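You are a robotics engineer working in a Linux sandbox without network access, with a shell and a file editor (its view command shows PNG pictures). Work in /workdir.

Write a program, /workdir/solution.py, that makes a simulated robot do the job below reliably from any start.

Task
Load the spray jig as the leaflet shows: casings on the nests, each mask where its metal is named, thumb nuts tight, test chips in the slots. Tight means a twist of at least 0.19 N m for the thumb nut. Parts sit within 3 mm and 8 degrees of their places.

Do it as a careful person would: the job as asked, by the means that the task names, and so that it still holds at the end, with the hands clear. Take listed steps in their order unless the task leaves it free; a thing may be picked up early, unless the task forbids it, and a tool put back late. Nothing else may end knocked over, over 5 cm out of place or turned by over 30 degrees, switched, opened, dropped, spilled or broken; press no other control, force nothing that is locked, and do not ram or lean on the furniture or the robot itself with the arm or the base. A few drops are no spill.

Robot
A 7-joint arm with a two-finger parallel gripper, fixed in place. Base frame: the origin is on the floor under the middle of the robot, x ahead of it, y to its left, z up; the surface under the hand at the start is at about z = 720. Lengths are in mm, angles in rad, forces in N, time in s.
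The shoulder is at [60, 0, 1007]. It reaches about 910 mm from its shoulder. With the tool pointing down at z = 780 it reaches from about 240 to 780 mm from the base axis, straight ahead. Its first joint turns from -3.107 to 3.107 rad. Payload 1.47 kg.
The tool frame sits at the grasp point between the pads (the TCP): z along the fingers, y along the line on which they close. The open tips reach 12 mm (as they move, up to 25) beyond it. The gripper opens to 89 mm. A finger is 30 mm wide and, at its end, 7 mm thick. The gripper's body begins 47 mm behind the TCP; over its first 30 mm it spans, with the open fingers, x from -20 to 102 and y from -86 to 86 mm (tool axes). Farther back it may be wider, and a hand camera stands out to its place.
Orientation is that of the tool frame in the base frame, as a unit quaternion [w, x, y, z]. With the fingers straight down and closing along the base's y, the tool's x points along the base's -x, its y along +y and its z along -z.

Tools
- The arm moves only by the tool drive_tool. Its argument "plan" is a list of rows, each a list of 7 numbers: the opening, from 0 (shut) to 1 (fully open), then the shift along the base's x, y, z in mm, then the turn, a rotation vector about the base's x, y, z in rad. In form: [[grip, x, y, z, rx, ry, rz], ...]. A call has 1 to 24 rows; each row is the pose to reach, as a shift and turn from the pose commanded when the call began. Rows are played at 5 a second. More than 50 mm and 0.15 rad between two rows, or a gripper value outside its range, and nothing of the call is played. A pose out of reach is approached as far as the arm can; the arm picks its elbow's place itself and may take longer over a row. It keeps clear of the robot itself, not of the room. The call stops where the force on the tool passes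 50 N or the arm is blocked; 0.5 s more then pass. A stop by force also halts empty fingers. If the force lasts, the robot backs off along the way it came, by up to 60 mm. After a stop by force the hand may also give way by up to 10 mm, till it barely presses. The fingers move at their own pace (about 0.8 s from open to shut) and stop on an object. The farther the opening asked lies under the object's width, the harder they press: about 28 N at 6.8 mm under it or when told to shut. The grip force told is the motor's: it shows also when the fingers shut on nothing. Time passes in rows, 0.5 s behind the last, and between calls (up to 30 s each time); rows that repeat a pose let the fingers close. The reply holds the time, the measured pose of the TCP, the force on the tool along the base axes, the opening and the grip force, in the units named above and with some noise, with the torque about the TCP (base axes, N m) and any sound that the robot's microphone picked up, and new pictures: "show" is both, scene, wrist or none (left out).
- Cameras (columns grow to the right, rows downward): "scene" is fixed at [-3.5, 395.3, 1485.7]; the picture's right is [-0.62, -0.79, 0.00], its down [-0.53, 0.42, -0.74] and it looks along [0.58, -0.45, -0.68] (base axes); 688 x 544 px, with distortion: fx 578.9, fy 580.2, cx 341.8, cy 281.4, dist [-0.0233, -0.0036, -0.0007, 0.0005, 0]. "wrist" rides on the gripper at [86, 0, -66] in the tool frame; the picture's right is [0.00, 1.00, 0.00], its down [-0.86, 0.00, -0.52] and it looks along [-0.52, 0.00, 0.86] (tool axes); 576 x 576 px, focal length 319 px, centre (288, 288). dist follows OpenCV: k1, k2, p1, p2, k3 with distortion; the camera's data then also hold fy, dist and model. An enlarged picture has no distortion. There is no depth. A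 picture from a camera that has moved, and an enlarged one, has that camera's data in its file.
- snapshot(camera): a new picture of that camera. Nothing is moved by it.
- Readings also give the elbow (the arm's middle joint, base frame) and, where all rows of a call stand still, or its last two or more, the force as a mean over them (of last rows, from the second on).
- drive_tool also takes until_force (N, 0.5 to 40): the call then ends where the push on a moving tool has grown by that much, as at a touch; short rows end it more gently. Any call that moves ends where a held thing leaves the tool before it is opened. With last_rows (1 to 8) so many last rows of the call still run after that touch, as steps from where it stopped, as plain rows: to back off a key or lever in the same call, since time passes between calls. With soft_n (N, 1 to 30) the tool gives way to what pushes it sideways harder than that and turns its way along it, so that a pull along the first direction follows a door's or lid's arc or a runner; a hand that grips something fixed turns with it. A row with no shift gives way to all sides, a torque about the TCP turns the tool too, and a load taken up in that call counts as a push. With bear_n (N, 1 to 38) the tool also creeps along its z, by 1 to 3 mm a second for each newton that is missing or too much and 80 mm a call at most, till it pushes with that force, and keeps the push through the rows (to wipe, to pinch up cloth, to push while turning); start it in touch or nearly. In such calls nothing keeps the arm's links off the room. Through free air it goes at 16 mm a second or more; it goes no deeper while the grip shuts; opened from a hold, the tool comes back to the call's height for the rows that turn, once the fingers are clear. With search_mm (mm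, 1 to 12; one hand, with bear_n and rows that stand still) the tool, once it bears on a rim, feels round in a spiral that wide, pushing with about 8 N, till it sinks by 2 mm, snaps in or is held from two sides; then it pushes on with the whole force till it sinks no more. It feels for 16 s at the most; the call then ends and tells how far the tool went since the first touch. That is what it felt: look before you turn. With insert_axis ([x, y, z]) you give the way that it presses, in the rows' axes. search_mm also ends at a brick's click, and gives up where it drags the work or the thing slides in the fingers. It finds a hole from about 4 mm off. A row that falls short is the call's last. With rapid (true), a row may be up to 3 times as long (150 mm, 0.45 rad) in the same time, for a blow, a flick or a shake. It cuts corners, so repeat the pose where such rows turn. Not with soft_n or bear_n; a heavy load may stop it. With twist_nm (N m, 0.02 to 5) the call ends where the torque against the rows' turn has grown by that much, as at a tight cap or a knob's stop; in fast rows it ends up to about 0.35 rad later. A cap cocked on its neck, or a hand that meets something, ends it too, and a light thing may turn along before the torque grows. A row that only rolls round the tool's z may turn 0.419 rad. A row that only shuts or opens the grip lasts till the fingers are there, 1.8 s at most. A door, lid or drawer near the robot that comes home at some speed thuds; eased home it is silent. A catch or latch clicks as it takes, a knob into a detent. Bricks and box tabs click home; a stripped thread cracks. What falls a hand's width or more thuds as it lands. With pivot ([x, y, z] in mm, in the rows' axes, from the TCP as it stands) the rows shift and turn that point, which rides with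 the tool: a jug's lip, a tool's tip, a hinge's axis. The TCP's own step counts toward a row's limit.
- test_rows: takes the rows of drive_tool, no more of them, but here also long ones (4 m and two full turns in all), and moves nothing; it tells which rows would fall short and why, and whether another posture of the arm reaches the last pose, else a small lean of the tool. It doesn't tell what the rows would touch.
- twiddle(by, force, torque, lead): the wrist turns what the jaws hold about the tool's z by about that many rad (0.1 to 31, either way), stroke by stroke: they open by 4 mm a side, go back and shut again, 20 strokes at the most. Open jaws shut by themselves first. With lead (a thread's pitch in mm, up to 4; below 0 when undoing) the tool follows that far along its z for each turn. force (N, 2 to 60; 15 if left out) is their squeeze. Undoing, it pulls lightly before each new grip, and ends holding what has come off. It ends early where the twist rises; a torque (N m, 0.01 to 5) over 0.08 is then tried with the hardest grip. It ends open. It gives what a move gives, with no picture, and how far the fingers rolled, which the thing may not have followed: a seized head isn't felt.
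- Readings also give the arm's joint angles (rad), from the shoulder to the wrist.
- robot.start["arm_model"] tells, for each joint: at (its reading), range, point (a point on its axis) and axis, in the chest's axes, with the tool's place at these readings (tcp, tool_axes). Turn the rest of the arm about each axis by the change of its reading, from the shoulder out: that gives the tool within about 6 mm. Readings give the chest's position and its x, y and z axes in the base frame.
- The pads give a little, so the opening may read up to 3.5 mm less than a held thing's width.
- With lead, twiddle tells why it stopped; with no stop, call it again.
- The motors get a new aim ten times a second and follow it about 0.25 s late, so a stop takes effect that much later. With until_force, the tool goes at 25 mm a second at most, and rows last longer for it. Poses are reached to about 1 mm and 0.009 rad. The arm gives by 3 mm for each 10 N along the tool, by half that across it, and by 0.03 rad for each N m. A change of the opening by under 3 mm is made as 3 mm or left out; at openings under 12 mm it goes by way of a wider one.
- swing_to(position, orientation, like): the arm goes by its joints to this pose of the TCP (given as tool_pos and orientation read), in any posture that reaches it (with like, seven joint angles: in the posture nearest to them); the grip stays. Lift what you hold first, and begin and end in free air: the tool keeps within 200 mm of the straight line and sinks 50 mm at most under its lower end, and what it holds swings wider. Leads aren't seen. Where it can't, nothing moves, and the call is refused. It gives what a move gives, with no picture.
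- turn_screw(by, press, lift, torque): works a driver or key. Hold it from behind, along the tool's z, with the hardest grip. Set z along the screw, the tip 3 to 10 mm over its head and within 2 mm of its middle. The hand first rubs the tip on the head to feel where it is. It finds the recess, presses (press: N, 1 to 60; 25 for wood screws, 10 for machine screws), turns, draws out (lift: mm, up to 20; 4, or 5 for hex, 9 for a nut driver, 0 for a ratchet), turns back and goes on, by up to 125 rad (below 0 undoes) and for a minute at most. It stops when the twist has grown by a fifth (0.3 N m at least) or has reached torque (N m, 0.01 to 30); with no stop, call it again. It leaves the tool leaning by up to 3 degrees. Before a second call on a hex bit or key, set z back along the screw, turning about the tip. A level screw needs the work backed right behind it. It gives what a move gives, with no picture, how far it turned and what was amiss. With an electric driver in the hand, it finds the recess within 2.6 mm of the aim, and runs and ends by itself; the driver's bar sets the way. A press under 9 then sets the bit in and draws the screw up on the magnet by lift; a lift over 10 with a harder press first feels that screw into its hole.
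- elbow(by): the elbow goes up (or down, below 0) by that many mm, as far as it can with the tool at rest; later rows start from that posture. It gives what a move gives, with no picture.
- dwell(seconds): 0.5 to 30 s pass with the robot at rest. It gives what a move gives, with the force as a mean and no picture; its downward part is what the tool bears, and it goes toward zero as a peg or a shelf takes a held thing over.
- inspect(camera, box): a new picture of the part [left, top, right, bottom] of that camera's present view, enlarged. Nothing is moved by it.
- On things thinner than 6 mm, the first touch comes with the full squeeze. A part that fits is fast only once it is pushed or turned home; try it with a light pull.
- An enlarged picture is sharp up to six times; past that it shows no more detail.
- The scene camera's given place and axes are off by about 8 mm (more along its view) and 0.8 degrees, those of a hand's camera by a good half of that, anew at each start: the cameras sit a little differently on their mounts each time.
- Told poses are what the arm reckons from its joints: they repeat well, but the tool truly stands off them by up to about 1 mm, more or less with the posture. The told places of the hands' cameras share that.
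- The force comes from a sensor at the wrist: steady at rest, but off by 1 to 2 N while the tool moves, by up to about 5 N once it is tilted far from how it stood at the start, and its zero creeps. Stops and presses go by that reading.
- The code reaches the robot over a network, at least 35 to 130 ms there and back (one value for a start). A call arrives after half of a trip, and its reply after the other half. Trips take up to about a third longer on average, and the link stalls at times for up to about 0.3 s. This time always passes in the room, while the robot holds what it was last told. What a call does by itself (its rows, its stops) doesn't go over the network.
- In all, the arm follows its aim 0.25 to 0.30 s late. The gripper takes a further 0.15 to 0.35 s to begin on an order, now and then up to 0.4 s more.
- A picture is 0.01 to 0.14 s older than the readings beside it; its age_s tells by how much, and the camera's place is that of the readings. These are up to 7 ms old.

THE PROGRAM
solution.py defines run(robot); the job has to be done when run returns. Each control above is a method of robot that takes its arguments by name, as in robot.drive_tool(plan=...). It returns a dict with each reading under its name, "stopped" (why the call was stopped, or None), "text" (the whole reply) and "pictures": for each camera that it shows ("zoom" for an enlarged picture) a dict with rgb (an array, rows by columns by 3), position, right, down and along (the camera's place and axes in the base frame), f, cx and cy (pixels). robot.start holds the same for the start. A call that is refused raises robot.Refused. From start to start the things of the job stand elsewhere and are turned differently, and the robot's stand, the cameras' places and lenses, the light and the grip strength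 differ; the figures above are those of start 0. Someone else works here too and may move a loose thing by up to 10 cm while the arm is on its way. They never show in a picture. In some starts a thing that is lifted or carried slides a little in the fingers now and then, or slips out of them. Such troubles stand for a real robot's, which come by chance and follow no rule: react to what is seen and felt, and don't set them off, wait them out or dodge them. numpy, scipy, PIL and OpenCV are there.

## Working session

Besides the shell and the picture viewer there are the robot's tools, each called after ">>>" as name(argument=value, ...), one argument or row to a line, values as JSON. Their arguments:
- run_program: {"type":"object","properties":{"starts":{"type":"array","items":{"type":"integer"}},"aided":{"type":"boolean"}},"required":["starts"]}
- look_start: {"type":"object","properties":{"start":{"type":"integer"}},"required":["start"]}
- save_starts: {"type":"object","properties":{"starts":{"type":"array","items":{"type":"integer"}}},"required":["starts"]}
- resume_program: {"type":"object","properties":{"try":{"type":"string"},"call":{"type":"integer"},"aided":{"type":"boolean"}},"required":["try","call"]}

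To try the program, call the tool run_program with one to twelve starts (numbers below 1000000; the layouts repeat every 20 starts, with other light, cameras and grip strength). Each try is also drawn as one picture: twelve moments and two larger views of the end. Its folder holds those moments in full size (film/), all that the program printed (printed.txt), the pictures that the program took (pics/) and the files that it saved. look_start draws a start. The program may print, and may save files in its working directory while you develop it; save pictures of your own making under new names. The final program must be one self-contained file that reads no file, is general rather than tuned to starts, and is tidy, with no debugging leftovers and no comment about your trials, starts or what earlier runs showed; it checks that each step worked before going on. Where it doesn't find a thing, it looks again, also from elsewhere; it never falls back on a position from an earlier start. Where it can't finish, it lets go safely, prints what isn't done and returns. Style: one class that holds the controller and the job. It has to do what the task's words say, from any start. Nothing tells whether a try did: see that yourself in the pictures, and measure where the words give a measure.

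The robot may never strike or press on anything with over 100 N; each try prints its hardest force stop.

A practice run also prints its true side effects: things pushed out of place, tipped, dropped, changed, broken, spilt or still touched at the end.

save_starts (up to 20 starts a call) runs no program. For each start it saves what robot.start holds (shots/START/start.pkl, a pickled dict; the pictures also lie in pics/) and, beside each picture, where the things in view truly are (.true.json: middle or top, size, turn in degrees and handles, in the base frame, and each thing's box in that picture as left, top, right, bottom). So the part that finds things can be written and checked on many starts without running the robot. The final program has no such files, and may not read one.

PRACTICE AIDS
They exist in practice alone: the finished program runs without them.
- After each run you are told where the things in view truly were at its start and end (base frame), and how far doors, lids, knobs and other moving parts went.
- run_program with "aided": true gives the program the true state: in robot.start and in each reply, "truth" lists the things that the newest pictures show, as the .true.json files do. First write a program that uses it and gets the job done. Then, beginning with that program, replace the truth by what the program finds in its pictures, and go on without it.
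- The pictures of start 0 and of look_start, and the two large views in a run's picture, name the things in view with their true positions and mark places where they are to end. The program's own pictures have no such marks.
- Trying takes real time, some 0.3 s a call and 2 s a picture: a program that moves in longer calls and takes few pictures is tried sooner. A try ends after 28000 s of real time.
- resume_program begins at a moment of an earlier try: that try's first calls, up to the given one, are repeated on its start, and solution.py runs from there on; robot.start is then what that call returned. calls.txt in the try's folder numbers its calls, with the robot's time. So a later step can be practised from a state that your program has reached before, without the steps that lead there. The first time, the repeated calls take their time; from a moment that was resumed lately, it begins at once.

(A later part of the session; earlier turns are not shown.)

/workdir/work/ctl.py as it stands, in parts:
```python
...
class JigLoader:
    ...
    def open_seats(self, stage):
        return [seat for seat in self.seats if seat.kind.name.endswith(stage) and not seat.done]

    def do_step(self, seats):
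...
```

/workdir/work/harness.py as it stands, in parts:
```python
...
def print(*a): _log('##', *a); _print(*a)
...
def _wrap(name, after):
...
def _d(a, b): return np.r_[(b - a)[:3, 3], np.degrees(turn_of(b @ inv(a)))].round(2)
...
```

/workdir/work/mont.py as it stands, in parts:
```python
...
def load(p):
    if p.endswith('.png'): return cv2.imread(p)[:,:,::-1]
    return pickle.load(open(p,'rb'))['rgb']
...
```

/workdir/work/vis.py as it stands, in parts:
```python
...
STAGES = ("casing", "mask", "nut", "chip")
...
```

```bash
cd /workdir && cat work/harness.py work/h_verify.py work/res.sh work/mk.sh; ls runs/021_start4; grep -c . runs/021_start*/log.txt; grep -h verify runs/021_start*/log.txt | cut -c1-150
```

```text
# ======== DEV HARNESS
import pickle, time, traceback, sys, os
np.set_printoptions(precision=2, suppress=True, linewidth=200)
_LOG = open('log.txt', 'w'); _META = []
def _pp(T): return np.r_[T[:3, 3], np.degrees(Rotation.from_matrix(T[:3, :3]).as_euler('xyz'))].round(1)
def _log(*a): _LOG.write(' '.join(str(x) for x in a) + '\n'); _LOG.flush()
_print = print
def print(*a): _log('##', *a); _print(*a)
_FITS = []
_refine = refine
def refine(views, kind, start, spread, reach=2.5, axes=None):
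    r = _refine(views, kind, start, spread, reach, axes); _FITS.append((kind.name, start, r[0], r[1], [getattr(v, 'n', None) for v in views])); return r
def _wrap(name, after):
    f = getattr(JigLoader, name)
    def g(self, *a, **k):
        n = len(_FITS); before = self.held.inside.copy() if self.held else None
        try: r = f(self, *a, **k)
        except Exception as e:
            if not isinstance(e, RuntimeError) and not getattr(e, 'logged', 0): _log(traceback.format_exc()); _print(traceback.format_exc()[-500:]); e.logged = 1
            if name == 'see_again': _log('  see_again failed', [round(x[3], 2) for x in _FITS[n:]])
            raise
        msg = after(self, a, r, _FITS[n:], before)
        if msg is not None: _log(f'{self.reading["clock"]:.0f}/{_R.n} {name}', *msg)
        return r
    setattr(JigLoader, name, g)
def _d(a, b): return np.r_[(b - a)[:3, 3], np.degrees(turn_of(b @ inv(a)))].round(2)
def _sc(F): return np.array([x[3] for x in F])
_wrap('check_jig', lambda s, a, r, F, b: ())
_wrap('catch_thread', lambda s, a, r, F, b: (r, _d(a[0], s.tool), s.reading['contact_force']))
_wrap('push_clear', lambda s, a, r, F, b: (_pp(a[0].pose), _pp(s.tool)))
_wrap('calibrate', lambda s, a, r, F, b: (r, s.jig and _pp(s.jig.pose), _pp(s.mount), [x.kind.name[:3] for x in s.seats if 'mask' in x.kind.name]))
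_wrap('take_stock', lambda s, a, r, F, b: (*['%s:%.0f,%.0f,%.0f' % (p.kind.name[:3], *_pp(p.pose)[[0, 1, 5]]) for p in s.parts if not s.is_loaded(p)], _sc(F[:20])))
_wrap('plan', lambda s, a, r, F, b: (a[0].kind.name, _pp(a[0].pose), '->', _pp(pose_of(r.seat) @ r.turn), 'w', r.width, 'cost %.2f' % r.cost, 'in', r.inside[:3, 3].round(1), 'head/lean', [(round(float(heading_of(T)), 2), round(float(np.arcsin(T[2, 0])), 2)) for T in (a[0].pose @ inv(r.inside), pose_of(r.seat) @ r.turn @ inv(r.inside))]))
_wrap('see_again', lambda s, a, r, F, b: (_d(F[0][1], a[0].pose), _sc(F)))
_wrap('pick', lambda s, a, r, F, b: ('op', s.reading['opening'], s.reading['gripper_force'], 'err', _d(a[1].inside, s.held.inside)))
_wrap('see_in_hand', lambda s, a, r, F, b: (_d(b, s.held.inside), _sc(F)))
_wrap('follow', lambda s, a, r, F, b: (_d(F[0][1], F[0][2]), _sc(F)))
_wrap('sits', lambda s, a, r, F, b: (r, _d(F[0][1], F[0][2]), _sc(F)))
_wrap('feel_to', lambda s, a, r, F, b: (_d(a[0], s.tool)[:3], s.reading['contact_force']) if s.reading['stopped'] else None)
_wrap('identify', lambda s, a, r, F, b: (a[1].name, a[2].round(), None if r is None else _pp(r), np.sort(_sc(F[1::2]))[::-1][:8]))
_wrap('lower_in', lambda s, a, r, F, b: (r, _d(a[1], s.tool)[:3], s.reading['contact_force']))
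_wrap('laid_to_rest', lambda s, a, r, F, b: (_pp(r), _sc(F)))
_wrap('search_near', lambda s, a, r, F, b: (a[0].name, r, r and (_pp(s.parts[-1].pose), s.parts[-1].seat is not None)))
_wrap('tighten', lambda s, a, r, F, b: (r, _pp(s.tool), s.reading['opening']))
_wrap('set_aside', lambda s, a, r, F, b: (_pp(s.astray.pose),))
def _look(s, a, r, F, b):
    r.n = _R.n; _META.append(dict(n=_R.n, tool=s.tool, camera=r.camera, f=r.f, centre=r.centre, opening=s.reading['opening'], zoom=bool(a), parts=[(p.kind.name, p.pose) for p in s.parts], jig=s.jig and s.jig.pose))
_wrap('look', _look)
class _Robot:
    def __init__(s, r): s.r = r; s.n = 0; s.start = r.start; s.Refused = r.Refused
    def __getattr__(s, name):
        def call(**k):
            r = getattr(s.r, name)(**k); s.n += 1
            if name == 'twiddle': _log(f'{r["clock"]:.0f}/{s.n} twiddle', r['tool_pos'], r.get('fingers rolled'), r.get('strokes'), r['contact_force'], 'q7', r['joint angles'][6], 'op', r['opening'], r['stopped'])
            elif 'twist_nm' in k: _log('  twist', k['twist_nm'], r['opening'], r['gripper_force'], r['ft_torque'][2], (r['stopped'] or '')[:70])
            elif r.get('stopped') and 'until_force' not in k: _log('STOP', r['tool_pos'], r['contact_force'], r['stopped'])
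            if 'sound' in r and r['sound']: _log('sound', r['sound'])
            return r
        return call
_KINDS = {k.name: k for k in (CASING, *MASKS, NUT, CHIP, HOLDER, JIG)}
class _P(pickle.Pickler):
    def persistent_id(s, o): return next((n for n, k in _KINDS.items() if k is o), None)
class _U(pickle.Unpickler):
    def persistent_load(s, n): return _KINDS[n]
def _saving(name):
    f = getattr(JigLoader, name)
    def g(self, *a):
        _P(open(f'state{_R.n}.pkl', 'wb')).dump({k: v for k, v in vars(self).items() if k not in ('robot', 'reading') and not callable(v)}); _log('@', _R.n, name)
        return f(self, *a)
    setattr(JigLoader, name, g)
_saving('do_step'); _saving('recover')
def run(robot):
    global _R
    _R = _Robot(robot); t = time.process_time()
    if 'STATE' in globals():
        import io, base64
        j = JigLoader.__new__(JigLoader); vars(j).update(_U(io.BytesIO(base64.b64decode(STATE))).load()); j.robot = _R; _R.n = STATE_N; j.reading = robot.start
        _R.start = _R.snapshot(camera='wrist'); j.reading = _R.start; j.find_mat = j.find_jig = lambda: None
        def once(): del j.take_stock
        j.take_stock = once
    else: j = JigLoader(_R)
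    if 'HOOK' in globals(): HOOK(j)
    j.run(); _log('cpu', round(time.process_time() - t))
    pickle.dump((_META, _FITS), open('meta.pkl', 'wb'))
def HOOK(j):
    f = j.tighten
    def g(t):
        r = f(t)
        if r:
            idle = np.mean([j.drive([j.aim]) and j.reading['ft_torque'][2] for _ in range(3)]); j.jaws(0); v = []
            for _ in range(3): j.drive([nudged(j.aim, turn=-0.025 * Z)]); v.append(j.reading['ft_torque'][2] - idle)
            _log('  verify', np.array(v), j.reading['opening']); j.jaws(36)
        return r
    j.tighten = g
# usage: res.sh RUN CALL [extra]
cd /workdir; python3 -c "
import base64; print('STATE_N = $2\nSTATE =', repr(base64.b64encode(open('runs/$1/state$2.pkl','rb').read())))" > work/_state.py; [ -n "$3" ] && cat $3 >> work/_state.py; sh work/mk.sh work/_state.py
cd /workdir; cat work/vis.py work/ctl.py work/harness.py $1 > solution.py; python3 -c "
import os; os.chdir('/tmp'); import runpy; runpy.run_path('/workdir/solution.py')"
calls.txt
film
film.png
log.txt
meta.pkl
pics
printed.txt
solution.py
state123.pkl
state147.pkl
state172.pkl
state193.pkl
state195.pkl
state208.pkl
state209.pkl
state222.pkl
state223.pkl
state236.pkl
state237.pkl
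state250.pkl
state251.pkl
state264.pkl
state265.pkl
state278.pkl
state279.pkl
state292.pkl
state293.pkl
state306.pkl
state307.pkl
state31.pkl
state320.pkl
state321.pkl
state334.pkl
state335.pkl
state348.pkl
state349.pkl
state362.pkl
state363.pkl
state376.pkl
state377.pkl
state390.pkl
state391.pkl
state404.pkl
state405.pkl
state418.pkl
state419.pkl
state432.pkl
state433.pkl
state446.pkl
state447.pkl
state460.pkl
state461.pkl
state474.pkl
state475.pkl
state488.pkl
state489.pkl
state502.pkl
state503.pkl
state516.pkl
state517.pkl
state530.pkl
state531.pkl
state54.pkl
state544.pkl
state77.pkl
state99.pkl
runs/021_start12/log.txt:286
runs/021_start13/log.txt:592
runs/021_start14/log.txt:465
runs/021_start15/log.txt:205
runs/021_start2/log.txt:187
runs/021_start3/log.txt:185
runs/021_start4/log.txt:409
runs/021_start5/log.txt:185
runs/021_start7/log.txt:252
runs/021_start9/log.txt:193
  verify [0.23 0.29 0.29] 24.4
  verify [0.33 0.35 0.29] 24.4
  verify [0.28 0.34 0.37] 24.4
  verify [0.2  0.34 0.39] 24.5
  verify [0.18 0.32 0.29] 24.5
  verify [0.2  0.31 0.35] 24.5
  verify [0.2  0.28 0.3 ] 24.5
  verify [0.35 0.36 0.26] 24.5
  verify [0.34 0.32 0.28] 24.5
  verify [0.4  0.37 0.42] 24.3
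  verify [0.38 0.32 0.41] 24.3
  verify [0.28 0.33 0.42] 24.9
  verify [0.42 0.37 0.44] 24.4
  verify [0.26 0.35 0.37] 24.0
  verify [0.28 0.37 0.36] 24.0
  verify [0.42 0.39 0.43] 24.4
  verify [0.24 0.3  0.27] 24.4
  verify [0.28 0.35 0.33] 24.4
  verify [0.4  0.36 0.28] 25.2
  verify [0.3  0.24 0.22] 25.9
  verify [0.34 0.35 0.4 ] 24.8
  verify [0.23 0.36 0.3 ] 24.0
  verify [0.24 0.34 0.37] 25.2
  verify [0.26 0.29 0.33] 24.0
```

```bash
cd /workdir && grep -n -i "short\|Trying\|@" runs/021_start4/log.txt | head -40 | cut -c1-260
```

```text
8:@ 31 do_step
17:@ 54 do_step
26:@ 77 do_step
35:@ 99 do_step
44:@ 123 do_step
53:@ 147 do_step
70:@ 172 do_step
79:@ 193 do_step
81:## Trying again: the arm fell short of a pose
82:@ 195 recover
92:@ 208 do_step
94:## Trying again: the arm fell short of a pose
95:@ 209 recover
105:@ 222 do_step
107:## Trying again: the arm fell short of a pose
108:@ 223 recover
118:@ 236 do_step
120:## Trying again: the arm fell short of a pose
121:@ 237 recover
131:@ 250 do_step
133:## Trying again: the arm fell short of a pose
134:@ 251 recover
144:@ 264 do_step
146:## Trying again: the arm fell short of a pose
147:@ 265 recover
157:@ 278 do_step
159:## Trying again: the arm fell short of a pose
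160:@ 279 recover
170:@ 292 do_step
172:## Trying again: the arm fell short of a pose
173:@ 293 recover
183:@ 306 do_step
185:## Trying again: the arm fell short of a pose
186:@ 307 recover
196:@ 320 do_step
198:## Trying again: the arm fell short of a pose
199:@ 321 recover
209:@ 334 do_step
211:## Trying again: the arm fell short of a pose
212:@ 335 recover
```

```bash
cd /workdir && sed -n '1,8p;68,96p' runs/021_start4/log.txt | cut -c1-260; sed -n '188,212p' runs/021_start4/calls.txt | cut -c1-300; for s in 7 12 14; do echo == $s; grep -B4 -A2 "fell short" runs/021_start$s/log.txt | cut -c1-230; done
```

```text
30/17 calibrate True [ 629.9 -104.8  726.9    0.     0.     0.2] [ 84.8   1.9 -60.4 -31.   -0.3  90. ] ['cop', 'ste', 'bra']
44/25 follow [ 0.37  0.88 -0.37  0.    0.    0.13] [0.79]
84/31 follow [ 0.81 -0.13  0.    0.    0.    0.08] [0.16]
84/31 identify casing [585. 217. 737.] [583.9 220.  734.6  -1.8   0.1 176.3] [0.98 0.98 0.98 0.98 0.98 0.98 0.98 0.98]
84/31 laid_to_rest [584.  220.1 734.4  -0.    0.  176.2] [0.98 0.98]
84/31 search_near casing True (array([584. , 220.1, 734.4,  -0. ,   0. , 176.2]), False)
84/31 take_stock tes:510,230,90 tes:510,280,90 cop:665,-317,1 bra:665,-402,2 ste:665,-486,-2 cas:653,220,172 cas:724,220,-10 cas:724,290,9 cas:583,290,-174 cas:654,290,3 thu:540,-377,-2 thu:540,-316,-0 thu:540,-439,-0 cas:584,220,176 [0.95 0.95 0.95 0.79 0.97 
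@ 31 do_step
276/172 sits True [ 0.11  0.33 -0.07 -0.19 -0.87 -0.62] [0.97]
276/172 check_jig
@ 172 do_step
276/172 plan copper mask [ 664.8 -316.6  737.9    0.     0.     1.1] -> [ 630.1 -189.8  747.8    0.     0.     0.1] w 54 cost -1.19 in [ 0.   0.  15.9] head/lean [(0.02, -0.0), (0.0, -0.0)]
281/175 see_again [ 0.32 -0.34  0.    0.    0.    0.13] [1. 1.]
288/180 pick op 54.0 24.6 err [-0.45  0.    0.75  0.11  0.23 -0.07]
295/186 see_in_hand [-0.06 -0.13 -0.04 -0.07 -0.13  0.02] [1.   1.   0.64 0.39 1.  ]
295/187 follow [-0.14 -0.23  0.2   0.    0.   -0.02] [0.89]
301/190 feel_to [0.56 0.07 2.56] [-0.2, -0.3, 0.3]
301/190 lower_in True [0.56 0.07 0.06] [-0.2, -0.3, 0.3]
304/193 sits True [ 0.63  0.14  0.13 -0.11  0.26 -0.13] [0.99]
@ 193 do_step
304/193 plan brass mask [ 665.  -401.5  737.9    0.     0.     2.1] -> [629.7 -20.  748.    0.    0.    0.1] w 54 cost -0.52 in [-0.3  0.  18.9] head/lean [(0.04, 0.16), (0.0, 0.16)]
## Trying again: the arm fell short of a pose
@ 195 recover
322/206 follow [-0.19 -0.57 -0.13  0.    0.   -0.16] [0.79]
322/206 take_stock tes:510,230,91 tes:510,280,90 bra:665,-403,2 ste:664,-488,-2 thu:540,-316,-1 thu:539,-440,2 thu:539,-378,-1 [0.95 0.95 0.79 0.97 0.98 0.85 0.97 0.87 0.94 0.96]
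328/208 follow [ 0.09 -0.23 -0.18  0.    0.    0.05] [0.97]
328/208 sits True [ 0.57  0.02  0.55 -0.52  0.14 -0.2 ] [1.]
328/208 sits True [-0.06 -0.08 -0.57  0.43  1.06  0.01] [1.]
328/208 sits True [ 0.22  0.7  -0.02 -0.13  0.13  0.59] [1.]
328/208 sits True [ 0.31  0.33 -0.38 -0.12 -0.91  1.45] [1.]
328/208 sits True [ 0.13  0.33 -0.03 -0.51 -0.64 -0.77] [0.97]
328/208 check_jig
@ 208 do_step
328/208 plan brass mask [ 664.6 -402.6  737.9    0.     0.     2. ] -> [629.8 -20.4 747.8   0.    0.    0.1] w 54 cost -0.51 in [-0.3  0.  18.9] head/lean [(0.04, 0.16), (0.0, 0.16)]
## Trying again: the arm fell short of a pose
@ 209 recover
344/220 follow [-0.28  0.45  0.    0.    0.    0.12] [0.79]
188 295.9 s drive_tool
189 297.1 s drive_tool
190 301.4 s drive_tool
191 302.6 s drive_tool
192 304.1 s drive_tool
193 304.2 s snapshot
194 305.8 s drive_tool
195 308.2 s drive_tool
196 310.4 s drive_tool
197 311.5 s drive_tool
198 312.9 s drive_tool
199 314.8 s drive_tool
200 314.8 s snapshot
201 317.1 s drive_tool
202 317.2 s snapshot
203 319.4 s drive_tool
204 319.5 s snapshot
205 321.5 s drive_tool
206 321.6 s snapshot
207 327.8 s drive_tool
208 327.9 s snapshot
209 331.1 s drive_tool
210 332.3 s drive_tool
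211 333.4 s drive_tool
212 335.0 s drive_tool
== 7
306/202 see_in_hand [ 0.17  0.39 -2.73  0.76 -5.5  -0.41] [0.93 0.93 0.93 0.93 0.93]
306/203 follow [-0.   -0.15  0.17  0.    0.   -0.03] [0.96]
311/206 feel_to [0.01 0.   5.96] [-0.1, 0.0, 0.6]
313/207 lower_in False [ 0.01 -0.3   3.06] [0.4, 0.7, 6.1]
## Trying again: the arm fell short of a pose
@ 208 recover
326/216 feel_to [-0.3  -0.43 17.61] [0.1, -0.1, 0.2]
== 12
132/86 see_in_hand [ 1.88 -0.65 -3.31 -0.58 -1.49 -0.39] [0.93 0.91 0.9  0.75 0.91]
132/87 follow [-0.27  0.17 -0.01  0.    0.   -0.03] [0.91]
137/90 feel_to [-0.31  0.16  5.17] [0.4, 0.0, 0.6]
139/91 lower_in True [-0.11  0.36  2.27] [-1.2, 0.2, 9.0]
## Trying again: the arm fell short of a pose
@ 93 recover
158/104 follow [-0.23 -0.01  0.04  0.    0.   -0.09] [0.79]
== 14
237/151 see_in_hand [ 0.15 -0.34 -2.67 -0.11 -4.6   0.66] [0.93 0.92 0.93 0.93 0.93]
237/152 follow [ 0.53 -0.21  0.04  0.    0.    0.12] [0.95]
242/155 feel_to [-0.27  0.01  5.15] [-0.6, -0.1, 0.3]
244/156 lower_in True [0.03 0.21 2.45] [-0.6, -0.7, 8.0]
## Trying again: the arm fell short of a pose
@ 158 recover
261/169 follow [ 0.32 -0.45 -0.31  0.    0.    0.04] [0.79]
```

```bash
cd /workdir && python3 -c "
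import pickle,glob,numpy as np
np.set_printoptions(precision=3,suppress=True,linewidth=200)
for s in range(20):
    try: d=pickle.load(open(f'shots/{s}/start.pkl','rb'))
    except Exception as e: print(s,e); continue
    print(s,d['chest position'],np.round(d['chest axes'],3)[0],d['tool_pos'],d['joint angles'],d['elbow'])
d=pickle.load(open('shots/0/start.pkl','rb')); print(d.keys()); print(d['arm_model'])
"; cat runs/021_start12/log.txt | sed -n '20,50p' | cut -c1-220; ls runs/021_start12/state* | head -8
```

```text
0 [-0.2, 0.0, 1007.1] [1. 0. 0.] [271.5, -268.3, 1054.1] [-0.812, -0.471, -0.073, 2.238, -0.035, 1.374, 2.272] [-1.8, 59.9, 1292.0]
1 [0.2, 0.0, 1006.9] [1. 0. 0.] [431.0, -169.3, 1010.8] [-0.653, -0.237, 0.202, 2.159, 0.051, 1.216, 2.67] [51.0, 19.9, 1303.9]
2 [-0.0, 0.1, 1006.8] [1. 0. 0.] [436.1, -296.5, 1069.9] [-0.667, 0.0, 0.0, 1.745, 0.0, 1.398, 2.473] [100.9, -32.9, 1299.9]
3 [0.0, 0.0, 1007.0] [1. 0. 0.] [460.1, 53.2, 1063.1] [1.564, -0.712, -1.03, 1.991, -0.595, 1.569, -2.473] [104.0, -170.9, 1246.8]
4 [0.0, 0.1, 1007.0] [1. 0. 0.] [454.8, -86.3, 1020.6] [-1.712, -0.827, 1.093, 2.091, 0.712, 1.529, 2.309] [133.8, 191.1, 1223.0]
5 [-0.1, -0.0, 1007.1] [1. 0. 0.] [499.0, -190.0, 989.3] [-0.264, 0.016, -0.147, 1.958, 0.002, 1.168, 2.731] [113.0, -22.0, 1299.0]
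6 [0.1, 0.0, 1007.0] [1. 0. 0.] [396.1, -252.2, 1057.9] [-0.682, -0.197, 0.033, 1.99, 0.009, 1.353, 2.492] [56.1, 4.9, 1305.0]
7 [-0.1, -0.1, 1007.0] [1. 0. 0.] [361.6, 149.8, 993.0] [1.058, -0.546, -0.501, 2.405, -0.267, 1.237, -2.433] [26.0, -110.9, 1280.8]
8 [-0.1, -0.0, 1007.1] [1. 0. 0.] [462.2, -24.9, 975.9] [1.461, 1.07, -1.995, 2.168, 0.927, 1.6, 2.314] [134.1, 240.0, 1166.8]
9 [-0.0, -0.0, 1007.0] [1. 0. 0.] [424.0, 324.4, 1032.4] [0.688, 0.028, 0.042, 1.82, -0.002, 1.293, -2.416] [105.9, 40.0, 1298.0]
10 [0.1, 0.1, 1006.9] [1. 0. 0.] [425.8, -196.5, 1072.9] [-0.733, -0.222, 0.211, 1.965, 0.047, 1.393, 2.609] [56.8, 17.9, 1304.1]
11 [-0.1, -0.1, 1007.0] [1. 0. 0.] [445.9, 124.4, 979.7] [1.646, -0.618, -1.117, 2.204, -0.572, 1.288, -2.351] [118.0, -147.1, 1259.2]
12 [0.0, 0.1, 1007.0] [1. 0. 0.] [406.9, 345.7, 1055.3] [0.775, 0.035, 0.009, 1.747, 0.0, 1.361, -2.358] [103.9, 44.1, 1298.0]
13 [-0.2, -0.1, 1006.8] [1. 0. 0.] [321.6, 274.3, 973.1] [0.806, -0.305, 0.002, 2.335, 0.002, 1.112, -2.335] [32.9, -27.0, 1301.9]
14 [0.1, -0.1, 1007.0] [1. 0. 0.] [442.1, 174.8, 976.2] [1.201, -0.227, -0.721, 2.194, -0.166, 1.126, -2.576] [82.1, -38.0, 1301.1]
15 [-0.1, 0.1, 1007.1] [1. 0. 0.] [428.4, 181.8, 1072.0] [1.215, -0.3, -0.646, 1.979, -0.182, 1.408, -2.52] [73.0, -54.1, 1299.0]
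16 [0.0, -0.0, 1007.0] [1. 0. 0.] [282.4, -289.1, 973.6] [-0.888, -0.358, -0.024, 2.381, -0.01, 1.119, 2.234] [25.0, 40.9, 1300.0]
17 [-0.0, -0.0, 1007.0] [1. 0. 0.] [443.7, -132.2, 989.8] [-1.834, -0.843, 1.145, 2.155, 0.752, 1.461, 2.176] [159.0, 185.1, 1218.1]
18 [0.1, 0.0, 1007.0] [1. 0. 0.] [406.8, -346.0, 1048.1] [-0.923, 0.033, 0.141, 1.77, -0.003, 1.337, 2.365] [103.0, -44.9, 1298.1]
19 [-0.0, 0.1, 1006.9] [1. 0. 0.] [452.4, 97.2, 1018.4] [1.655, -0.719, -1.082, 2.108, -0.625, 1.45, -2.356] [121.1, -169.9, 1243.9]
dict_keys(['stopped', 'text', 'clock', 'tool_pos', 'orientation', 'contact_force', 'ft_torque', 'opening', 'gripper_force', 'joint angles', 'elbow', 'chest position', 'chest axes', 'pictures', 'arm_model'])
{'at': [-0.81123, -0.47037, -0.07313, 2.23734, -0.03403, 1.3727, 2.27242], 'range': [[-3.05433, 3.05433], [-2.02458, 2.05949], [-3.05433, 3.05433], [-0.05236, 3.15905], [-3.05433, 3.05433], [-1.65806, 3.10669], [-3.05433, 3.05433]], 'point': [[60.0, 0.0, 0.0], [60.0, 0.0, 0.0], [-31.5, 96.3, 261.2], [-2.1, 59.8, 284.9], [222.3, -210.1, 293.8], [222.3, -210.1, 293.8], [271.4, -268.3, 196.9]], 'axis': [[0.0, 0.0, 1.0], [0.7251, 0.6887, 0.0], [-0.3121, 0.3286, 0.8914], [0.768, 0.6396, 0.0331], [0.6325, -0.7494, -0.1958], [0.7641, 0.6451, -0.0003], [0.0004, -0.0009, -1.0]], 'slides': [False, False, False, False, False, False, False], 'tcp': [271.5, -268.4, 47.1], 'tool_axes': [[-1.0, 0.0005, -0.0004], [0.0005, 1.0, -0.0009], [0.0004, -0.0009, -1.0]]}
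109/68 lower_in True [-0.03  0.09  0.9 ] [0.2, 0.0, 0.5]
112/71 sits True [ 0.05  0.21  1.38 -0.25 -0.49 -0.08] [0.99]
@ 71 do_step
112/71 plan casing [725.2 219.2 735.7   0.    0.  -10. ] -> [658.3 -20.4 750.3   0.    0.   -0.1] w 30.1 cost -0.36 in [-2.   4.3 19.9] head/lean [(0.35, 0.08), (0.52, 0.08)]
118/75 see_again [-0.53  0.64  0.    0.    0.   -0.35] [0.99 0.99]
125/80 pick op 29.6 22.4 err [-0.63  0.   -0.14  0.01 -0.19  0.09]
132/86 see_in_hand [ 1.88 -0.65 -3.31 -0.58 -1.49 -0.39] [0.93 0.91 0.9  0.75 0.91]
132/87 follow [-0.27  0.17 -0.01  0.    0.   -0.03] [0.91]
137/90 feel_to [-0.31  0.16  5.17] [0.4, 0.0, 0.6]
139/91 lower_in True [-0.11  0.36  2.27] [-1.2, 0.2, 9.0]
## Trying again: the arm fell short of a pose
@ 93 recover
158/104 follow [-0.23 -0.01  0.04  0.    0.   -0.09] [0.79]
158/104 take_stock tes:510,230,91 tes:510,280,90 cop:664,-317,1 bra:664,-402,2 ste:664,-487,-2 cas:725,289,8 cas:655,289,3 cas:584,290,-175 thu:538,-315,-2 thu:539,-377,-0 thu:539,-439,-0 [0.95 0.95 0.79 0.97 0.98 1.   0
169/106 follow [-0.01 -0.18 -0.4   0.    0.    0.03] [0.98]
169/106 sits True [ 0.17  0.34  0.07 -0.5  -0.54 -0.37] [0.96]
169/106 sits True [ 0.3   0.47 -0.23 -0.37  0.06 -0.82] [0.98]
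169/106 sits True [-0.11 -0.48  0.05  0.3  -0.76  0.52] [0.97]
169/106 check_jig
@ 106 do_step
190/112 twiddle [657.5, -21.7, 769.1] 0.035 2 [0.2, -0.2, 0.2] q7 0.307 op 47.2 the twist at the wrist rose to the torque asked for
194/115 tighten False [ 657.5  -21.8  768.6 -179.9   -0.2   -2.1] 35.6
208/117 twiddle [657.4, -22.0, 769.0] 0.035 2 [0.4, 0.1, 0.2] q7 0.333 op 47.2 the twist at the wrist rose to the torque asked for
213/120 tighten False [ 657.1  -22.1  769.2 -179.9    0.    -1.9] 35.6
226/122 twiddle [657.3, -22.1, 769.0] 0.017 2 [0.3, -0.3, 0.4] q7 0.358 op 47.2 the twist at the wrist rose to the torque asked for
231/125 tighten False [ 657.5  -22.   768.6 -179.9    0.    -1.7] 35.6
245/127 twiddle [657.3, -21.6, 769.1] 0.035 2 [0.3, 0.0, 0.4] q7 0.304 op 47.2 the twist at the wrist rose to the torque asked for
## Trying again: the thumb nut did not screw down
@ 127 recover
259/136 follow [-0.03  0.02  0.11  0.    0.   -0.01] [0.92]
259/136 search_near casing True (array([657.5, -19.9, 750.9,   2.2,  -2.5,   1.5]), True)
runs/021_start12/state106.pkl
runs/021_start12/state127.pkl
runs/021_start12/state138.pkl
runs/021_start12/state141.pkl
runs/021_start12/state152.pkl
runs/021_start12/state175.pkl
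runs/021_start12/state188.pkl
runs/021_start12/state199.pkl
```

```bash
cd /workdir && python3 - <<'E'
s=open('work/harness.py').read()
s=s.replace("_wrap('check_jig',","""_wrap('drive', lambda s, a, r, F, b: None if r or s.reading['stopped'] else ('SHORT', _d(a[0][-1], s.tool), s.reading['joint angles'], s.reading['contact_force'], s.reading['text'][:160].replace('\\n', ' | ')))
_wrap('check_jig',""",1)
open('work/harness.py','w').write(s)
E
cat > work/h_one.py <<'E'
def HOOK(j):
    def work():
        try: j.do_step(j.open_seats(next(s for s in STAGES if j.open_seats(s))))
        except RuntimeError as e:
            print('E', e); print(j.reading['text'])
            r = j.robot.test_rows(plan=[[0.7, 0, -20, 0, 0, 0, 0], [0.7, 0, -40, 0, 0, 0, 0]]); print(r.keys(), r['text'])
    j.work = work; j.finish = lambda: None
E
sh work/res.sh 021_start4 193 work/h_one.py
```

```text
(no output)
```

>>> resume_program(
  try="021_start4",
  call=193,
)

```text
start 4: the program ran to its end; ended at 304 s after 1 calls; force stops 0; side effects: none; picture: runs/022_start4/film.png
truly, at the start (base frame, mm): white casing middle [725.0, 290.0, 735.0], turned -82.0 degrees; white casing middle [725.0, 220.0, 735.0], turned -100.0 degrees; white casing middle [655.0, 290.0, 735.0], turned -87.0 degrees; white casing middle [655.0, 220.0, 735.0], turned 82.0 degrees; white casing middle [585.0, 290.0, 735.0], turned 95.0 degrees; white casing middle [585.0, 220.0, 735.0], turned 86.0 degrees; brass spray mask middle [665.0, -402.0, 739.0], turned -88.0 degrees; steel spray mask middle [665.0, -487.0, 739.0], turned -92.0 degrees; copper spray mask middle [665.0, -317.0, 739.0], turned -89.0 degrees; test chip middle [510.0, 280.0, 751.0], turned -90.0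 degrees; test chip middle [510.0, 230.0, 751.0], turned -90.0 degrees; thumb nut middle [540.0, -315.0, 736.0], turned -90.0 degrees; thumb nut middle [540.0, -377.0, 736.0], turned -90.0 degrees; thumb nut middle [540.0, -439.0, 736.0], turned -90.0 degrees; spray jig middle [625.0, -105.0, 747.0], turned -90.0 degrees; spray jig board middle [625.0, -95.0, 733.0], turned -90.0 degrees
truly, at the end (base frame, mm): white casing middle [658.0, -190.0, 750.0], turned -90.0 degrees; white casing middle [658.0, -20.0, 750.0], turned -89.0 degrees; white casing middle [658.0, -105.0, 750.0], turned -88.0 degrees; white casing middle [602.0, -105.0, 750.0], turned 90.0 degrees; white casing middle [602.0, -190.0, 750.0], turned 90.0 degrees; white casing middle [602.0, -20.0, 750.0], turned 90.0 degrees; copper spray mask middle [631.0, -190.0, 749.0], turned -90.0 degrees; test chip middle [510.0, 280.0, 751.0], turned -90.0 degrees; test chip middle [510.0, 230.0, 751.0], turned -90.0 degrees; thumb nut middle [540.0, -315.0, 736.0], turned -90.0 degrees; thumb nut middle [540.0, -377.0, 736.0], turned -90.0 degrees; spray jig middle [625.0, -105.0, 747.0], turned -90.0 degrees; spray jig board middle [625.0, -95.0, 733.0], turned -90.0 degrees; leaflet middle [918.0, -86.0, 853.0], turned -89.0 degrees
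Giving up: 'clock'
```

```bash
cd /workdir && python3 - <<'E'
s=open('work/harness.py').read()
s=s.replace("_R.start = _R.snapshot(camera='wrist')","_R.start = _R.drive_tool(plan=[[min(j.opening / 89, 1), 0, 0, 0, 0, 0, 0]], show='wrist')",1)
open('work/harness.py','w').write(s)
E
sh work/res.sh 021_start4 193 work/h_one.py
```

```text
(no output)
```

>>> resume_program(
  try="021_start4",
  call=193,
)

```text
start 4: the program ran to its end; ended at 308 s after 4 calls; force stops 0; side effects: none; picture: runs/023_start4/film.png
truly, at the start (base frame, mm): white casing middle [725.0, 290.0, 735.0], turned -82.0 degrees; white casing middle [725.0, 220.0, 735.0], turned -100.0 degrees; white casing middle [655.0, 290.0, 735.0], turned -87.0 degrees; white casing middle [655.0, 220.0, 735.0], turned 82.0 degrees; white casing middle [585.0, 290.0, 735.0], turned 95.0 degrees; white casing middle [585.0, 220.0, 735.0], turned 86.0 degrees; brass spray mask middle [665.0, -402.0, 739.0], turned -88.0 degrees; steel spray mask middle [665.0, -487.0, 739.0], turned -92.0 degrees; copper spray mask middle [665.0, -317.0, 739.0], turned -89.0 degrees; test chip middle [510.0, 280.0, 751.0], turned -90.0 degrees; test chip middle [510.0, 230.0, 751.0], turned -90.0 degrees; thumb nut middle [540.0, -315.0, 736.0], turned -90.0 degrees; thumb nut middle [540.0, -377.0, 736.0], turned -90.0 degrees; thumb nut middle [540.0, -439.0, 736.0], turned -90.0 degrees; spray jig middle [625.0, -105.0, 747.0], turned -90.0 degrees; spray jig board middle [625.0, -95.0, 733.0], turned -90.0 degrees
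truly, at the end (base frame, mm): white casing middle [658.0, -190.0, 750.0], turned -90.0 degrees; white casing middle [658.0, -20.0, 750.0], turned -89.0 degrees; white casing middle [658.0, -105.0, 750.0], turned -88.0 degrees; white casing middle [602.0, -105.0, 750.0], turned 90.0 degrees; white casing middle [602.0, -190.0, 750.0], turned 90.0 degrees; white casing middle [602.0, -20.0, 750.0], turned 90.0 degrees; brass spray mask middle [665.0, -402.0, 739.0], turned -88.0 degrees; steel spray mask middle [665.0, -487.0, 739.0], turned -92.0 degrees; copper spray mask middle [631.0, -190.0, 749.0], turned -90.0 degrees; test chip middle [510.0, 280.0, 751.0], turned -90.0 degrees; test chip middle [510.0, 230.0, 751.0], turned -90.0 degrees; thumb nut middle [540.0, -315.0, 736.0], turned -90.0 degrees; thumb nut middle [540.0, -377.0, 736.0], turned -90.0 degrees; thumb nut middle [540.0, -439.0, 736.0], turned -90.0 degrees; spray jig middle [625.0, -105.0, 747.0], turned -90.0 degrees; spray jig board middle [625.0, -95.0, 733.0], turned -90.0 degrees
E the arm fell short of a pose
clock: 308.3
tool_pos: [655.5, -357.5, 811.7]
orientation: [0.001, 0.998, 0.017, 0.063]
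contact_force: [0.0, 0.0, 0.4]
ft_torque: [-0.01, 0.01, -0.01]
opening: 64.4
gripper_force: 0.0
joint angles: [-3.061, -1.485, 1.567, 1.147, 1.604, 1.548, -1.101]
elbow: [354.9, -29.0, 1032.0]
out of reach, approached as far as the arm can: row 5 (row 5: joint 1 at its end (1 is at the shoulder); short by 9.0 mm and 0.0 rad)
joints allow a turn about the tool's z of: [4.014, -1.92]
chest position: [0.0, 0.1, 1007.0]
chest axes: [[1.0, -0.0001, 0.0], [0.0001, 1.0, 0.0], [0.0, 0.0, 1.0]]
dict_keys(['stopped', 'text', 'would fall short', 'pictures']) would fall short: row 1, 2 (row 1: joint 1 at its end (1 is at the shoulder); short by 20.0 mm and 0.0 rad; another posture of the arm reaches the last pose)
```

```bash
cd /workdir; cat runs/023_start4/log.txt | cut -c1-600
```

```text
@ 194 do_step
305/194 plan brass mask [ 665.  -401.5  737.9    0.     0.     2.1] -> [629.7 -20.  748.    0.    0.    0.1] w 54 cost -0.52 in [-0.3  0.  18.9] head/lean [(0.04, 0.16), (0.0, 0.16)]
308/196 drive SHORT [-6.82 44.11  0.4  -0.31  1.94 -0.19] [-3.061, -1.485, 1.567, 1.147, 1.604, 1.548, -1.101] [0.0, 0.0, 0.4] clock: 308.3 | tool_pos: [655.5, -357.5, 811.7] | orientation: [0.001, 0.998, 0.017, 0.063] | contact_force: [0.0, 0.0, 0.4] | ft_torque: [-0.01, 0.01, -0.01] | opening: 
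## E the arm fell short of a pose
## clock: 308.3
tool_pos: [655.5, -357.5, 811.7]
orientation: [0.001, 0.998, 0.017, 0.063]
contact_force: [0.0, 0.0, 0.4]
ft_torque: [-0.01, 0.01, -0.01]
opening: 64.4
gripper_force: 0.0
joint angles: [-3.061, -1.485, 1.567, 1.147, 1.604, 1.548, -1.101]
elbow: [354.9, -29.0, 1032.0]
out of reach, approached as far as the arm can: row 5 (row 5: joint 1 at its end (1 is at the shoulder); short by 9.0 mm and 0.0 rad)
joints allow a turn about the tool's z of: [4.014, -1.92]
chest position: [0.0, 0.1, 1007.0]
chest axes: [[1.0, -0.0001, 0.0], [0.0001, 1.0, 0.0], [0.0, 0.0, 1.0]]
## dict_keys(['stopped', 'text', 'would fall short', 'pictures']) would fall short: row 1, 2 (row 1: joint 1 at its end (1 is at the shoulder); short by 20.0 mm and 0.0 rad; another posture of the arm reaches the last pose)
cpu 1
```

```bash
cd /workdir && sh work/res.sh 021_start12 71 work/h_one.py
```

```text
(no output)
```

>>> resume_program(
  try="021_start12",
  call=71,
)

```text
start 12: the program ran to its end; ended at 141 s after 23 calls; force stops 0; side effects: none; picture: runs/024_start12/film.png
truly, at the start (base frame, mm): white casing middle [725.0, 290.0, 735.0], turned -82.0 degrees; white casing middle [725.0, 220.0, 735.0], turned -100.0 degrees; white casing middle [655.0, 290.0, 735.0], turned -87.0 degrees; white casing middle [655.0, 220.0, 735.0], turned 82.0 degrees; white casing middle [585.0, 290.0, 735.0], turned 95.0 degrees; white casing middle [585.0, 220.0, 735.0], turned 86.0 degrees; brass spray mask middle [665.0, -402.0, 739.0], turned -88.0 degrees; steel spray mask middle [665.0, -487.0, 739.0], turned -92.0 degrees; copper spray mask middle [665.0, -317.0, 739.0], turned -89.0 degrees; test chip middle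 [510.0, 280.0, 751.0], turned -90.0 degrees; test chip middle [510.0, 230.0, 751.0], turned -90.0 degrees; thumb nut middle [540.0, -315.0, 736.0], turned -90.0 degrees; thumb nut middle [540.0, -377.0, 736.0], turned -90.0 degrees; thumb nut middle [540.0, -439.0, 736.0], turned -90.0 degrees
truly, at the end (base frame, mm): white casing middle [725.0, 290.0, 735.0], turned -82.0 degrees; white casing middle [658.0, -20.0, 750.0], turned -90.0 degrees; white casing middle [655.0, 290.0, 735.0], turned -87.0 degrees; white casing middle [602.0, -20.0, 750.0], turned 90.0 degrees; white casing middle [585.0, 290.0, 735.0], turned 95.0 degrees; white casing middle [602.0, -190.0, 750.0], turned 90.0 degrees; brass spray mask middle [665.0, -402.0, 739.0], turned -88.0 degrees; steel spray mask middle [665.0, -487.0, 739.0], turned -92.0 degrees; copper spray mask middle [665.0, -317.0, 739.0], turned -89.0 degrees; test chip middle [510.0, 280.0, 751.0], turned -90.0 degrees; test chip middle [510.0, 230.0, 751.0], turned -90.0 degrees; thumb nut middle [540.0, -315.0, 736.0], turned -90.0 degrees; thumb nut middle [540.0, -377.0, 736.0], turned -90.0 degrees; thumb nut middle [540.0, -439.0, 736.0], turned -90.0 degrees; spray jig board middle [625.0, -95.0, 733.0], turned -90.0 degrees; spray jig middle [625.0, -105.0, 747.0], turned -90.0 degrees
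```

```bash
cd /workdir; cat runs/024_start12/log.txt | cut -c1-400 | head -24; echo; grep -n "chip\|Trying" runs/021_start13/log.txt | head -30 | cut -c1-250
```

```text
@ 72 do_step
112/72 plan casing [725.2 219.2 735.7   0.    0.  -10. ] -> [658.3 -20.4 750.3   0.    0.   -0.1] w 30.1 cost -0.36 in [-2.   4.3 19.9] head/lean [(0.35, 0.08), (0.52, 0.08)]
118/76 see_again [-0.31  0.31  0.    0.    0.   -0.41] [0.98 0.98]
125/81 pick op 29.6 22.4 err [ 0.02  0.    0.41 -0.01 -0.07  0.01]
133/87 see_in_hand [ 1.16 -0.57 -1.51 -0.82 -1.07  0.34] [0.93 0.92 0.93 0.93 0.93]
133/88 follow [-0.36  0.68  0.39  0.    0.   -0.03] [0.9]
138/91 feel_to [ 0.02 -0.1   3.2 ] [0.1, 0.2, 0.9]
138/91 lower_in True [ 0.02 -0.1   0.7 ] [0.1, 0.2, 0.9]
141/94 sits True [-0.41 -0.11  0.62  0.6   0.92  0.42] [1.]
cpu 1

38:## Trying again: the fingers did not close on the casing
180:1137/429 plan test chip [510.6 230.4 751.3   0.    0.   90.7] -> [ 630.7 -241.9  760.3    0.     0.     0.1] w 24 cost -1.00 in [ 0.   0.  28.9] head/lean [(0.01, -0.0), (-1.57, -0.0)]
193:1173/457 plan test chip [510.1 280.6 751.3   0.    0.   90.1] -> [ 629.9   32.6  760.4    0.     0.  -180. ] w 24 cost -0.76 in [ 0.   0.  28.9] head/lean [(0.0, -0.0), (1.57, -0.0)]
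236:## Trying again: the test chip does not go into its place
241:1273/549 identify test chip [636. 109. 738.] [658.7  42.3 725.3  89.2  71.8 -90.9] [0.72 0.66 0.65 0.62 0.6  0.57 0.57 0.56]
243:1273/549 search_near test chip True (array([658.7,  42.3, 725.3,  89.2,  71.8, -90.9]), False)
252:## Trying again: the test chip had to be pushed clear to be gripped
255:1305/565 identify test chip [658.  93. 738.] [632.1  42.8 756.    0.6   6.5  -1.5] [0.67 0.66 0.63 0.59 0.59 0.58 0.57 0.56]
257:1305/565 search_near test chip True (array([631.8,  43. , 758.3,   0. ,   0. ,  -1.3]), False)
265:1311/567 plan test chip [631.8  43.  758.3   0.    0.   -1.3] -> [630.3  32.3 760.1   0.    0.    0.1] w 24 cost -0.55 in [ 0.   0.  28.9] head/lean [(1.55, -0.0), (1.57, -0.0)]
267:## Trying again: the fingers did not close on the test chip
270:1340/584 identify test chip [636.  39. 738.] None [0.67 0.64 0.61 0.61 0.61 0.6  0.6  0.57]
271:1340/584 search_near test chip False False
274:1382/598 identify test chip [ 613. -223.  738.] [ 631.9 -239.2  727.1 -165.6  -11.1  177.3] [0.64 0.57 0.57 0.56 0.56 0.55 0.54 0.49]
276:1382/598 search_near test chip True (array([ 631.9, -239.2,  727.1, -165.6,  -11.1,  177.3]), False)
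286:## Trying again: the test chip had to be pushed clear to be gripped
289:1426/614 identify test chip [ 733. -197.  738.] [ 683.5 -242.   712.9   -9.8   -5.8  -89. ] [0.91 0.88 0.86 0.71 0.71 0.7  0.69 0.68]
291:1426/614 search_near test chip True (array([ 683.5, -242. ,  712.9,   -9.8,   -5.8,  -89. ]), False)
300:## Trying again: the test chip had to be pushed clear to be gripped
303:1464/630 identify test chip [ 735. -220.  738.] [ 683.4 -184.6  728.7  -87.4   84.9 -177.5] [0.89 0.8  0.8  0.78 0.77 0.75 0.74 0.7 ]
305:1464/630 search_near test chip True (array([ 683.4, -184.6,  728.7,  -87.4,   84.9, -177.5]), False)
314:## Trying again: the test chip had to be pushed clear to be gripped
317:1496/646 identify test chip [ 733. -185.  738.] [ 682.4 -193.6  730.6  -18.3    2.1  -89.7] [0.88 0.87 0.86 0.72 0.7  0.7  0.7  0.69]
319:1496/646 search_near test chip True (array([ 682.4, -193.6,  730.6,  -18.3,    2.1,  -89.7]), False)
328:## Trying again: the test chip had to be pushed clear to be gripped
331:1535/661 identify test chip [ 732. -243.  738.] [ 680.1 -200.8  711.2  160.    19.5  -95.5] [0.9  0.89 0.8  0.79 0.79 0.78 0.77 0.77]
333:1535/661 search_near test chip True (array([ 680.1, -200.8,  711.2,  160. ,   19.5,  -95.5]), False)
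342:## Trying again: the test chip had to be pushed clear to be gripped
345:1575/677 identify test chip [ 735. -201.  738.] [ 682.2 -189.4  730.2   18.5   -3.9   89.2] [0.8  0.8  0.73 0.72 0.72 0.69 0.69 0.69]
347:1575/677 search_near test chip True (array([ 682.2, -189.4,  730.2,   18.5,   -3.9,   89.2]), False)
```

```bash
cd /workdir && sed -n '180,244p' runs/021_start13/log.txt | cut -c1-200; sed -n '30,42p' runs/021_start13/log.txt | cut -c1-200
```

```text
1137/429 plan test chip [510.6 230.4 751.3   0.    0.   90.7] -> [ 630.7 -241.9  760.3    0.     0.     0.1] w 24 cost -1.00 in [ 0.   0.  28.9] head/lean [(0.01, -0.0), (-1.57, -0.0)]
1140/431 see_again [-0.37  0.32  0.    0.    0.    0.81] [0.98 0.97]
1148/436 pick op 23.9 20.5 err [-0.06  0.    0.46 -0.11 -0.23 -0.12]
1159/444 see_in_hand [-0.07  0.25 -0.49 -0.   -0.35 -0.  ] [0.89 0.81 0.43 0.82 0.94 0.89]
1159/445 follow [ 0.07 -0.05  0.07  0.    0.   -0.16] [0.71]
1163/448 feel_to [ 0.03 -0.28 16.95] [-0.4, 0.1, 1.1]
1163/448 lower_in False [ 0.03 -0.28 14.45] [-0.4, 0.1, 1.1]
1164/450 see_in_hand [ 0.01 -0.03 -0.01 -0.    0.03  0.  ] [0.91 0.81 0.84 0.89 0.92 0.91]
1164/451 follow [-0.51  0.18 -0.03  0.    0.    0.1 ] [0.71]
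1170/454 feel_to [0.43 0.74 2.88] [-0.4, 1.6, 1.6]
1170/454 lower_in True [0.43 0.74 0.38] [-0.4, 1.6, 1.6]
1173/457 sits True [ 0.39 -0.9   0.63 -2.39 -0.77 -1.13] [0.99]
@ 457 do_step
1173/457 plan test chip [510.1 280.6 751.3   0.    0.   90.1] -> [ 629.9   32.6  760.4    0.     0.  -180. ] w 24 cost -0.76 in [ 0.   0.  28.9] head/lean [(0.0, -0.0), (1.57, -0.0)]
1178/460 see_again [1.19 0.02 0.   0.   0.   2.88] [0.9  0.93]
1185/465 pick op 23.9 17.3 err [ 0.32  0.    0.56  0.12 -0.11  0.04]
1196/473 see_in_hand [-0.27  0.16 -1.63 -0.   -1.25 -0.  ] [0.88 0.82 0.79 0.67 0.92 0.88]
1196/474 follow [ 0.92 -0.04  0.03  0.    0.    0.15] [0.79]
1200/477 feel_to [ 0.13  0.04 16.79] [-0.7, 0.2, 1.3]
1200/477 lower_in False [ 0.13  0.04 14.29] [-0.7, 0.2, 1.3]
1201/479 see_in_hand [-0. -0.  0. -0. -0.  0.] [0.88 0.8  0.76 0.87 0.89 0.88]
1201/480 follow [-0.12 -0.12  0.02  0.    0.   -0.06] [0.77]
1205/483 feel_to [-0.01 -0.34 16.77] [-0.7, 0.1, 1.4]
1205/483 lower_in False [-0.01 -0.34 14.27] [-0.7, 0.1, 1.4]
1206/485 see_in_hand [-0. -0.  0. -0. -0.  0.] [0.88 0.81 0.75 0.87 0.9  0.88]
1206/486 follow [ 0.08  0.26 -0.06  0.    0.    0.01] [0.77]
1210/489 feel_to [ 0.23  1.11 16.93] [-0.8, 1.1, 1.3]
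1210/489 lower_in False [ 0.23  1.11 14.43] [-0.8, 1.1, 1.3]
1211/491 see_in_hand [ 0.02 -0.   -0.04  0.    0.08  0.  ] [0.88 0.76 0.73 0.88 0.9  0.88]
1211/492 follow [0.5  0.08 0.05 0.   0.   0.18] [0.77]
1215/495 feel_to [ 0.07 -0.89 17.91] [-0.7, 0.4, 1.3]
1215/495 lower_in False [ 0.07 -0.89 15.41] [-0.7, 0.4, 1.3]
1216/497 see_in_hand [-0.    0.    0.01 -0.   -0.01  0.  ] [0.88 0.74 0.74 0.88 0.89 0.88]
1216/498 follow [-0.06 -0.31  0.02  0.    0.    0.08] [0.77]
1220/501 feel_to [-0.07  0.81 17.39] [-1.1, 0.2, 1.1]
1220/501 lower_in False [-0.07  0.81 14.89] [-1.1, 0.2, 1.1]
1221/503 see_in_hand [-0.01  0.    0.03  0.   -0.04  0.  ] [0.88 0.78 0.75 0.89 0.89 0.88]
1221/504 follow [ 0.06 -0.01 -0.02  0.    0.   -0.13] [0.76]
1224/507 feel_to [ 0.16 -0.07 17.98] [-0.6, 0.3, 1.1]
1224/507 lower_in False [ 0.16 -0.07 15.48] [-0.6, 0.3, 1.1]
1225/509 see_in_hand [ 0.01 -0.01 -0.05 -0.    0.06 -0.  ] [0.88 0.85 0.8  0.88 0.9  0.88]
1225/510 follow [-0.29  0.02 -0.02  0.    0.    0.01] [0.74]
1229/513 feel_to [ 0.44  0.2  17.95] [-0.9, 0.4, 1.2]
1229/513 lower_in False [ 0.44  0.2  15.45] [-0.9, 0.4, 1.2]
1230/515 see_in_hand [-0.01  0.    0.05  0.   -0.06 -0.  ] [0.88 0.77 0.88 0.88 0.72 0.88]
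1230/516 follow [-0.14 -0.03  0.1   0.    0.   -0.04] [0.77]
1234/519 feel_to [-0.2   0.24 18.1 ] [-0.4, 0.0, 1.2]
1234/519 lower_in False [-0.2   0.24 15.6 ] [-0.4, 0.0, 1.2]
1235/521 see_in_hand [ 0.02 -0.01 -0.02  0.    0.11  0.  ] [0.88 0.87 0.88 0.43 0.91 0.88]
1235/522 follow [ 0.32  0.01 -0.13  0.    0.   -0.04] [0.7]
1238/525 feel_to [-0.05 -0.1  18.05] [-0.6, 0.2, 0.8]
1238/525 lower_in False [-0.05 -0.1  15.55] [-0.6, 0.2, 0.8]
1240/527 see_in_hand [ 0.16 -0.02  0.11 -0.    0.79  0.  ] [0.9  0.76 0.9  0.89 0.88 0.88]
1240/528 follow [-0.16  0.18  0.03  0.    0.    0.06] [0.77]
1244/531 feel_to [-0.05 -0.2  17.31] [-0.9, 0.8, 0.8]
1244/531 lower_in False [-0.05 -0.2  14.81] [-0.9, 0.8, 0.8]
## Trying again: the test chip does not go into its place
@ 532 recover
1253/538 feel_to [-0.33 -0.28 18.5 ] [-1.3, 0.2, 1.5]
1256/540 set_aside [ 635.8  108.5  749.6   -0.4   -0.1 -179.6]
1273/549 follow [-0.71 -0.3   0.19  0.    0.   -0.19] [0.79]
1273/549 identify test chip [636. 109. 738.] [658.7  42.3 725.3  89.2  71.8 -90.9] [0.72 0.66 0.65 0.62 0.6  0.57 0.57 0.56]
1273/549 laid_to_rest [658.7  42.3 725.3  89.2  71.8 -90.9] []
1273/549 search_near test chip True (array([658.7,  42.3, 725.3,  89.2,  71.8, -90.9]), False)
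1279/551 follow [ 0.08  0.06 -0.39  0.    0.   -0.  ] [0.97]
170/93 see_in_hand [ 0.41 -0.31 -1.35 -0.58 -0.22 -0.07] [0.94 0.94 0.8  0.94 0.94]
170/94 follow [ 0.15 -0.55 -0.34  0.    0.   -0.18] [0.91]
175/97 feel_to [0.25 0.5  3.5 ] [-0.2, 0.5, 0.9]
175/97 lower_in True [0.25 0.5  1.  ] [-0.2, 0.5, 0.9]
178/100 sits True [-0.35 -0.    1.03  0.79  1.02 -0.12] [1.]
@ 100 do_step
178/100 plan casing [655.7 290.8 735.7   0.    0.    3.1] -> [ 658.5 -105.   750.5    0.     0.     0. ] w 30.1 cost -0.58 in [ 3.9  4.3 19.6] head/lean [(0.58, -0.0), (0.52, -0.0)]
182/103 see_again [-0.55 -0.72  0.    0.    0.   -0.45] [1. 1.]
## Trying again: the fingers did not close on the casing
@ 108 recover
204/117 follow [ 0.  0.  0.  0.  0. -0.] [0.]
204/117 identify casing [655. 290. 738.] [645.2 222.8 735.9  -0.   -0.2  21. ] [0.95 0.95 0.95 0.95 0.95 0.95 0.95 0.95]
204/117 laid_to_rest [645.2 222.7 735.7  -0.   -0.   20.9] [0.95 0.95]
```

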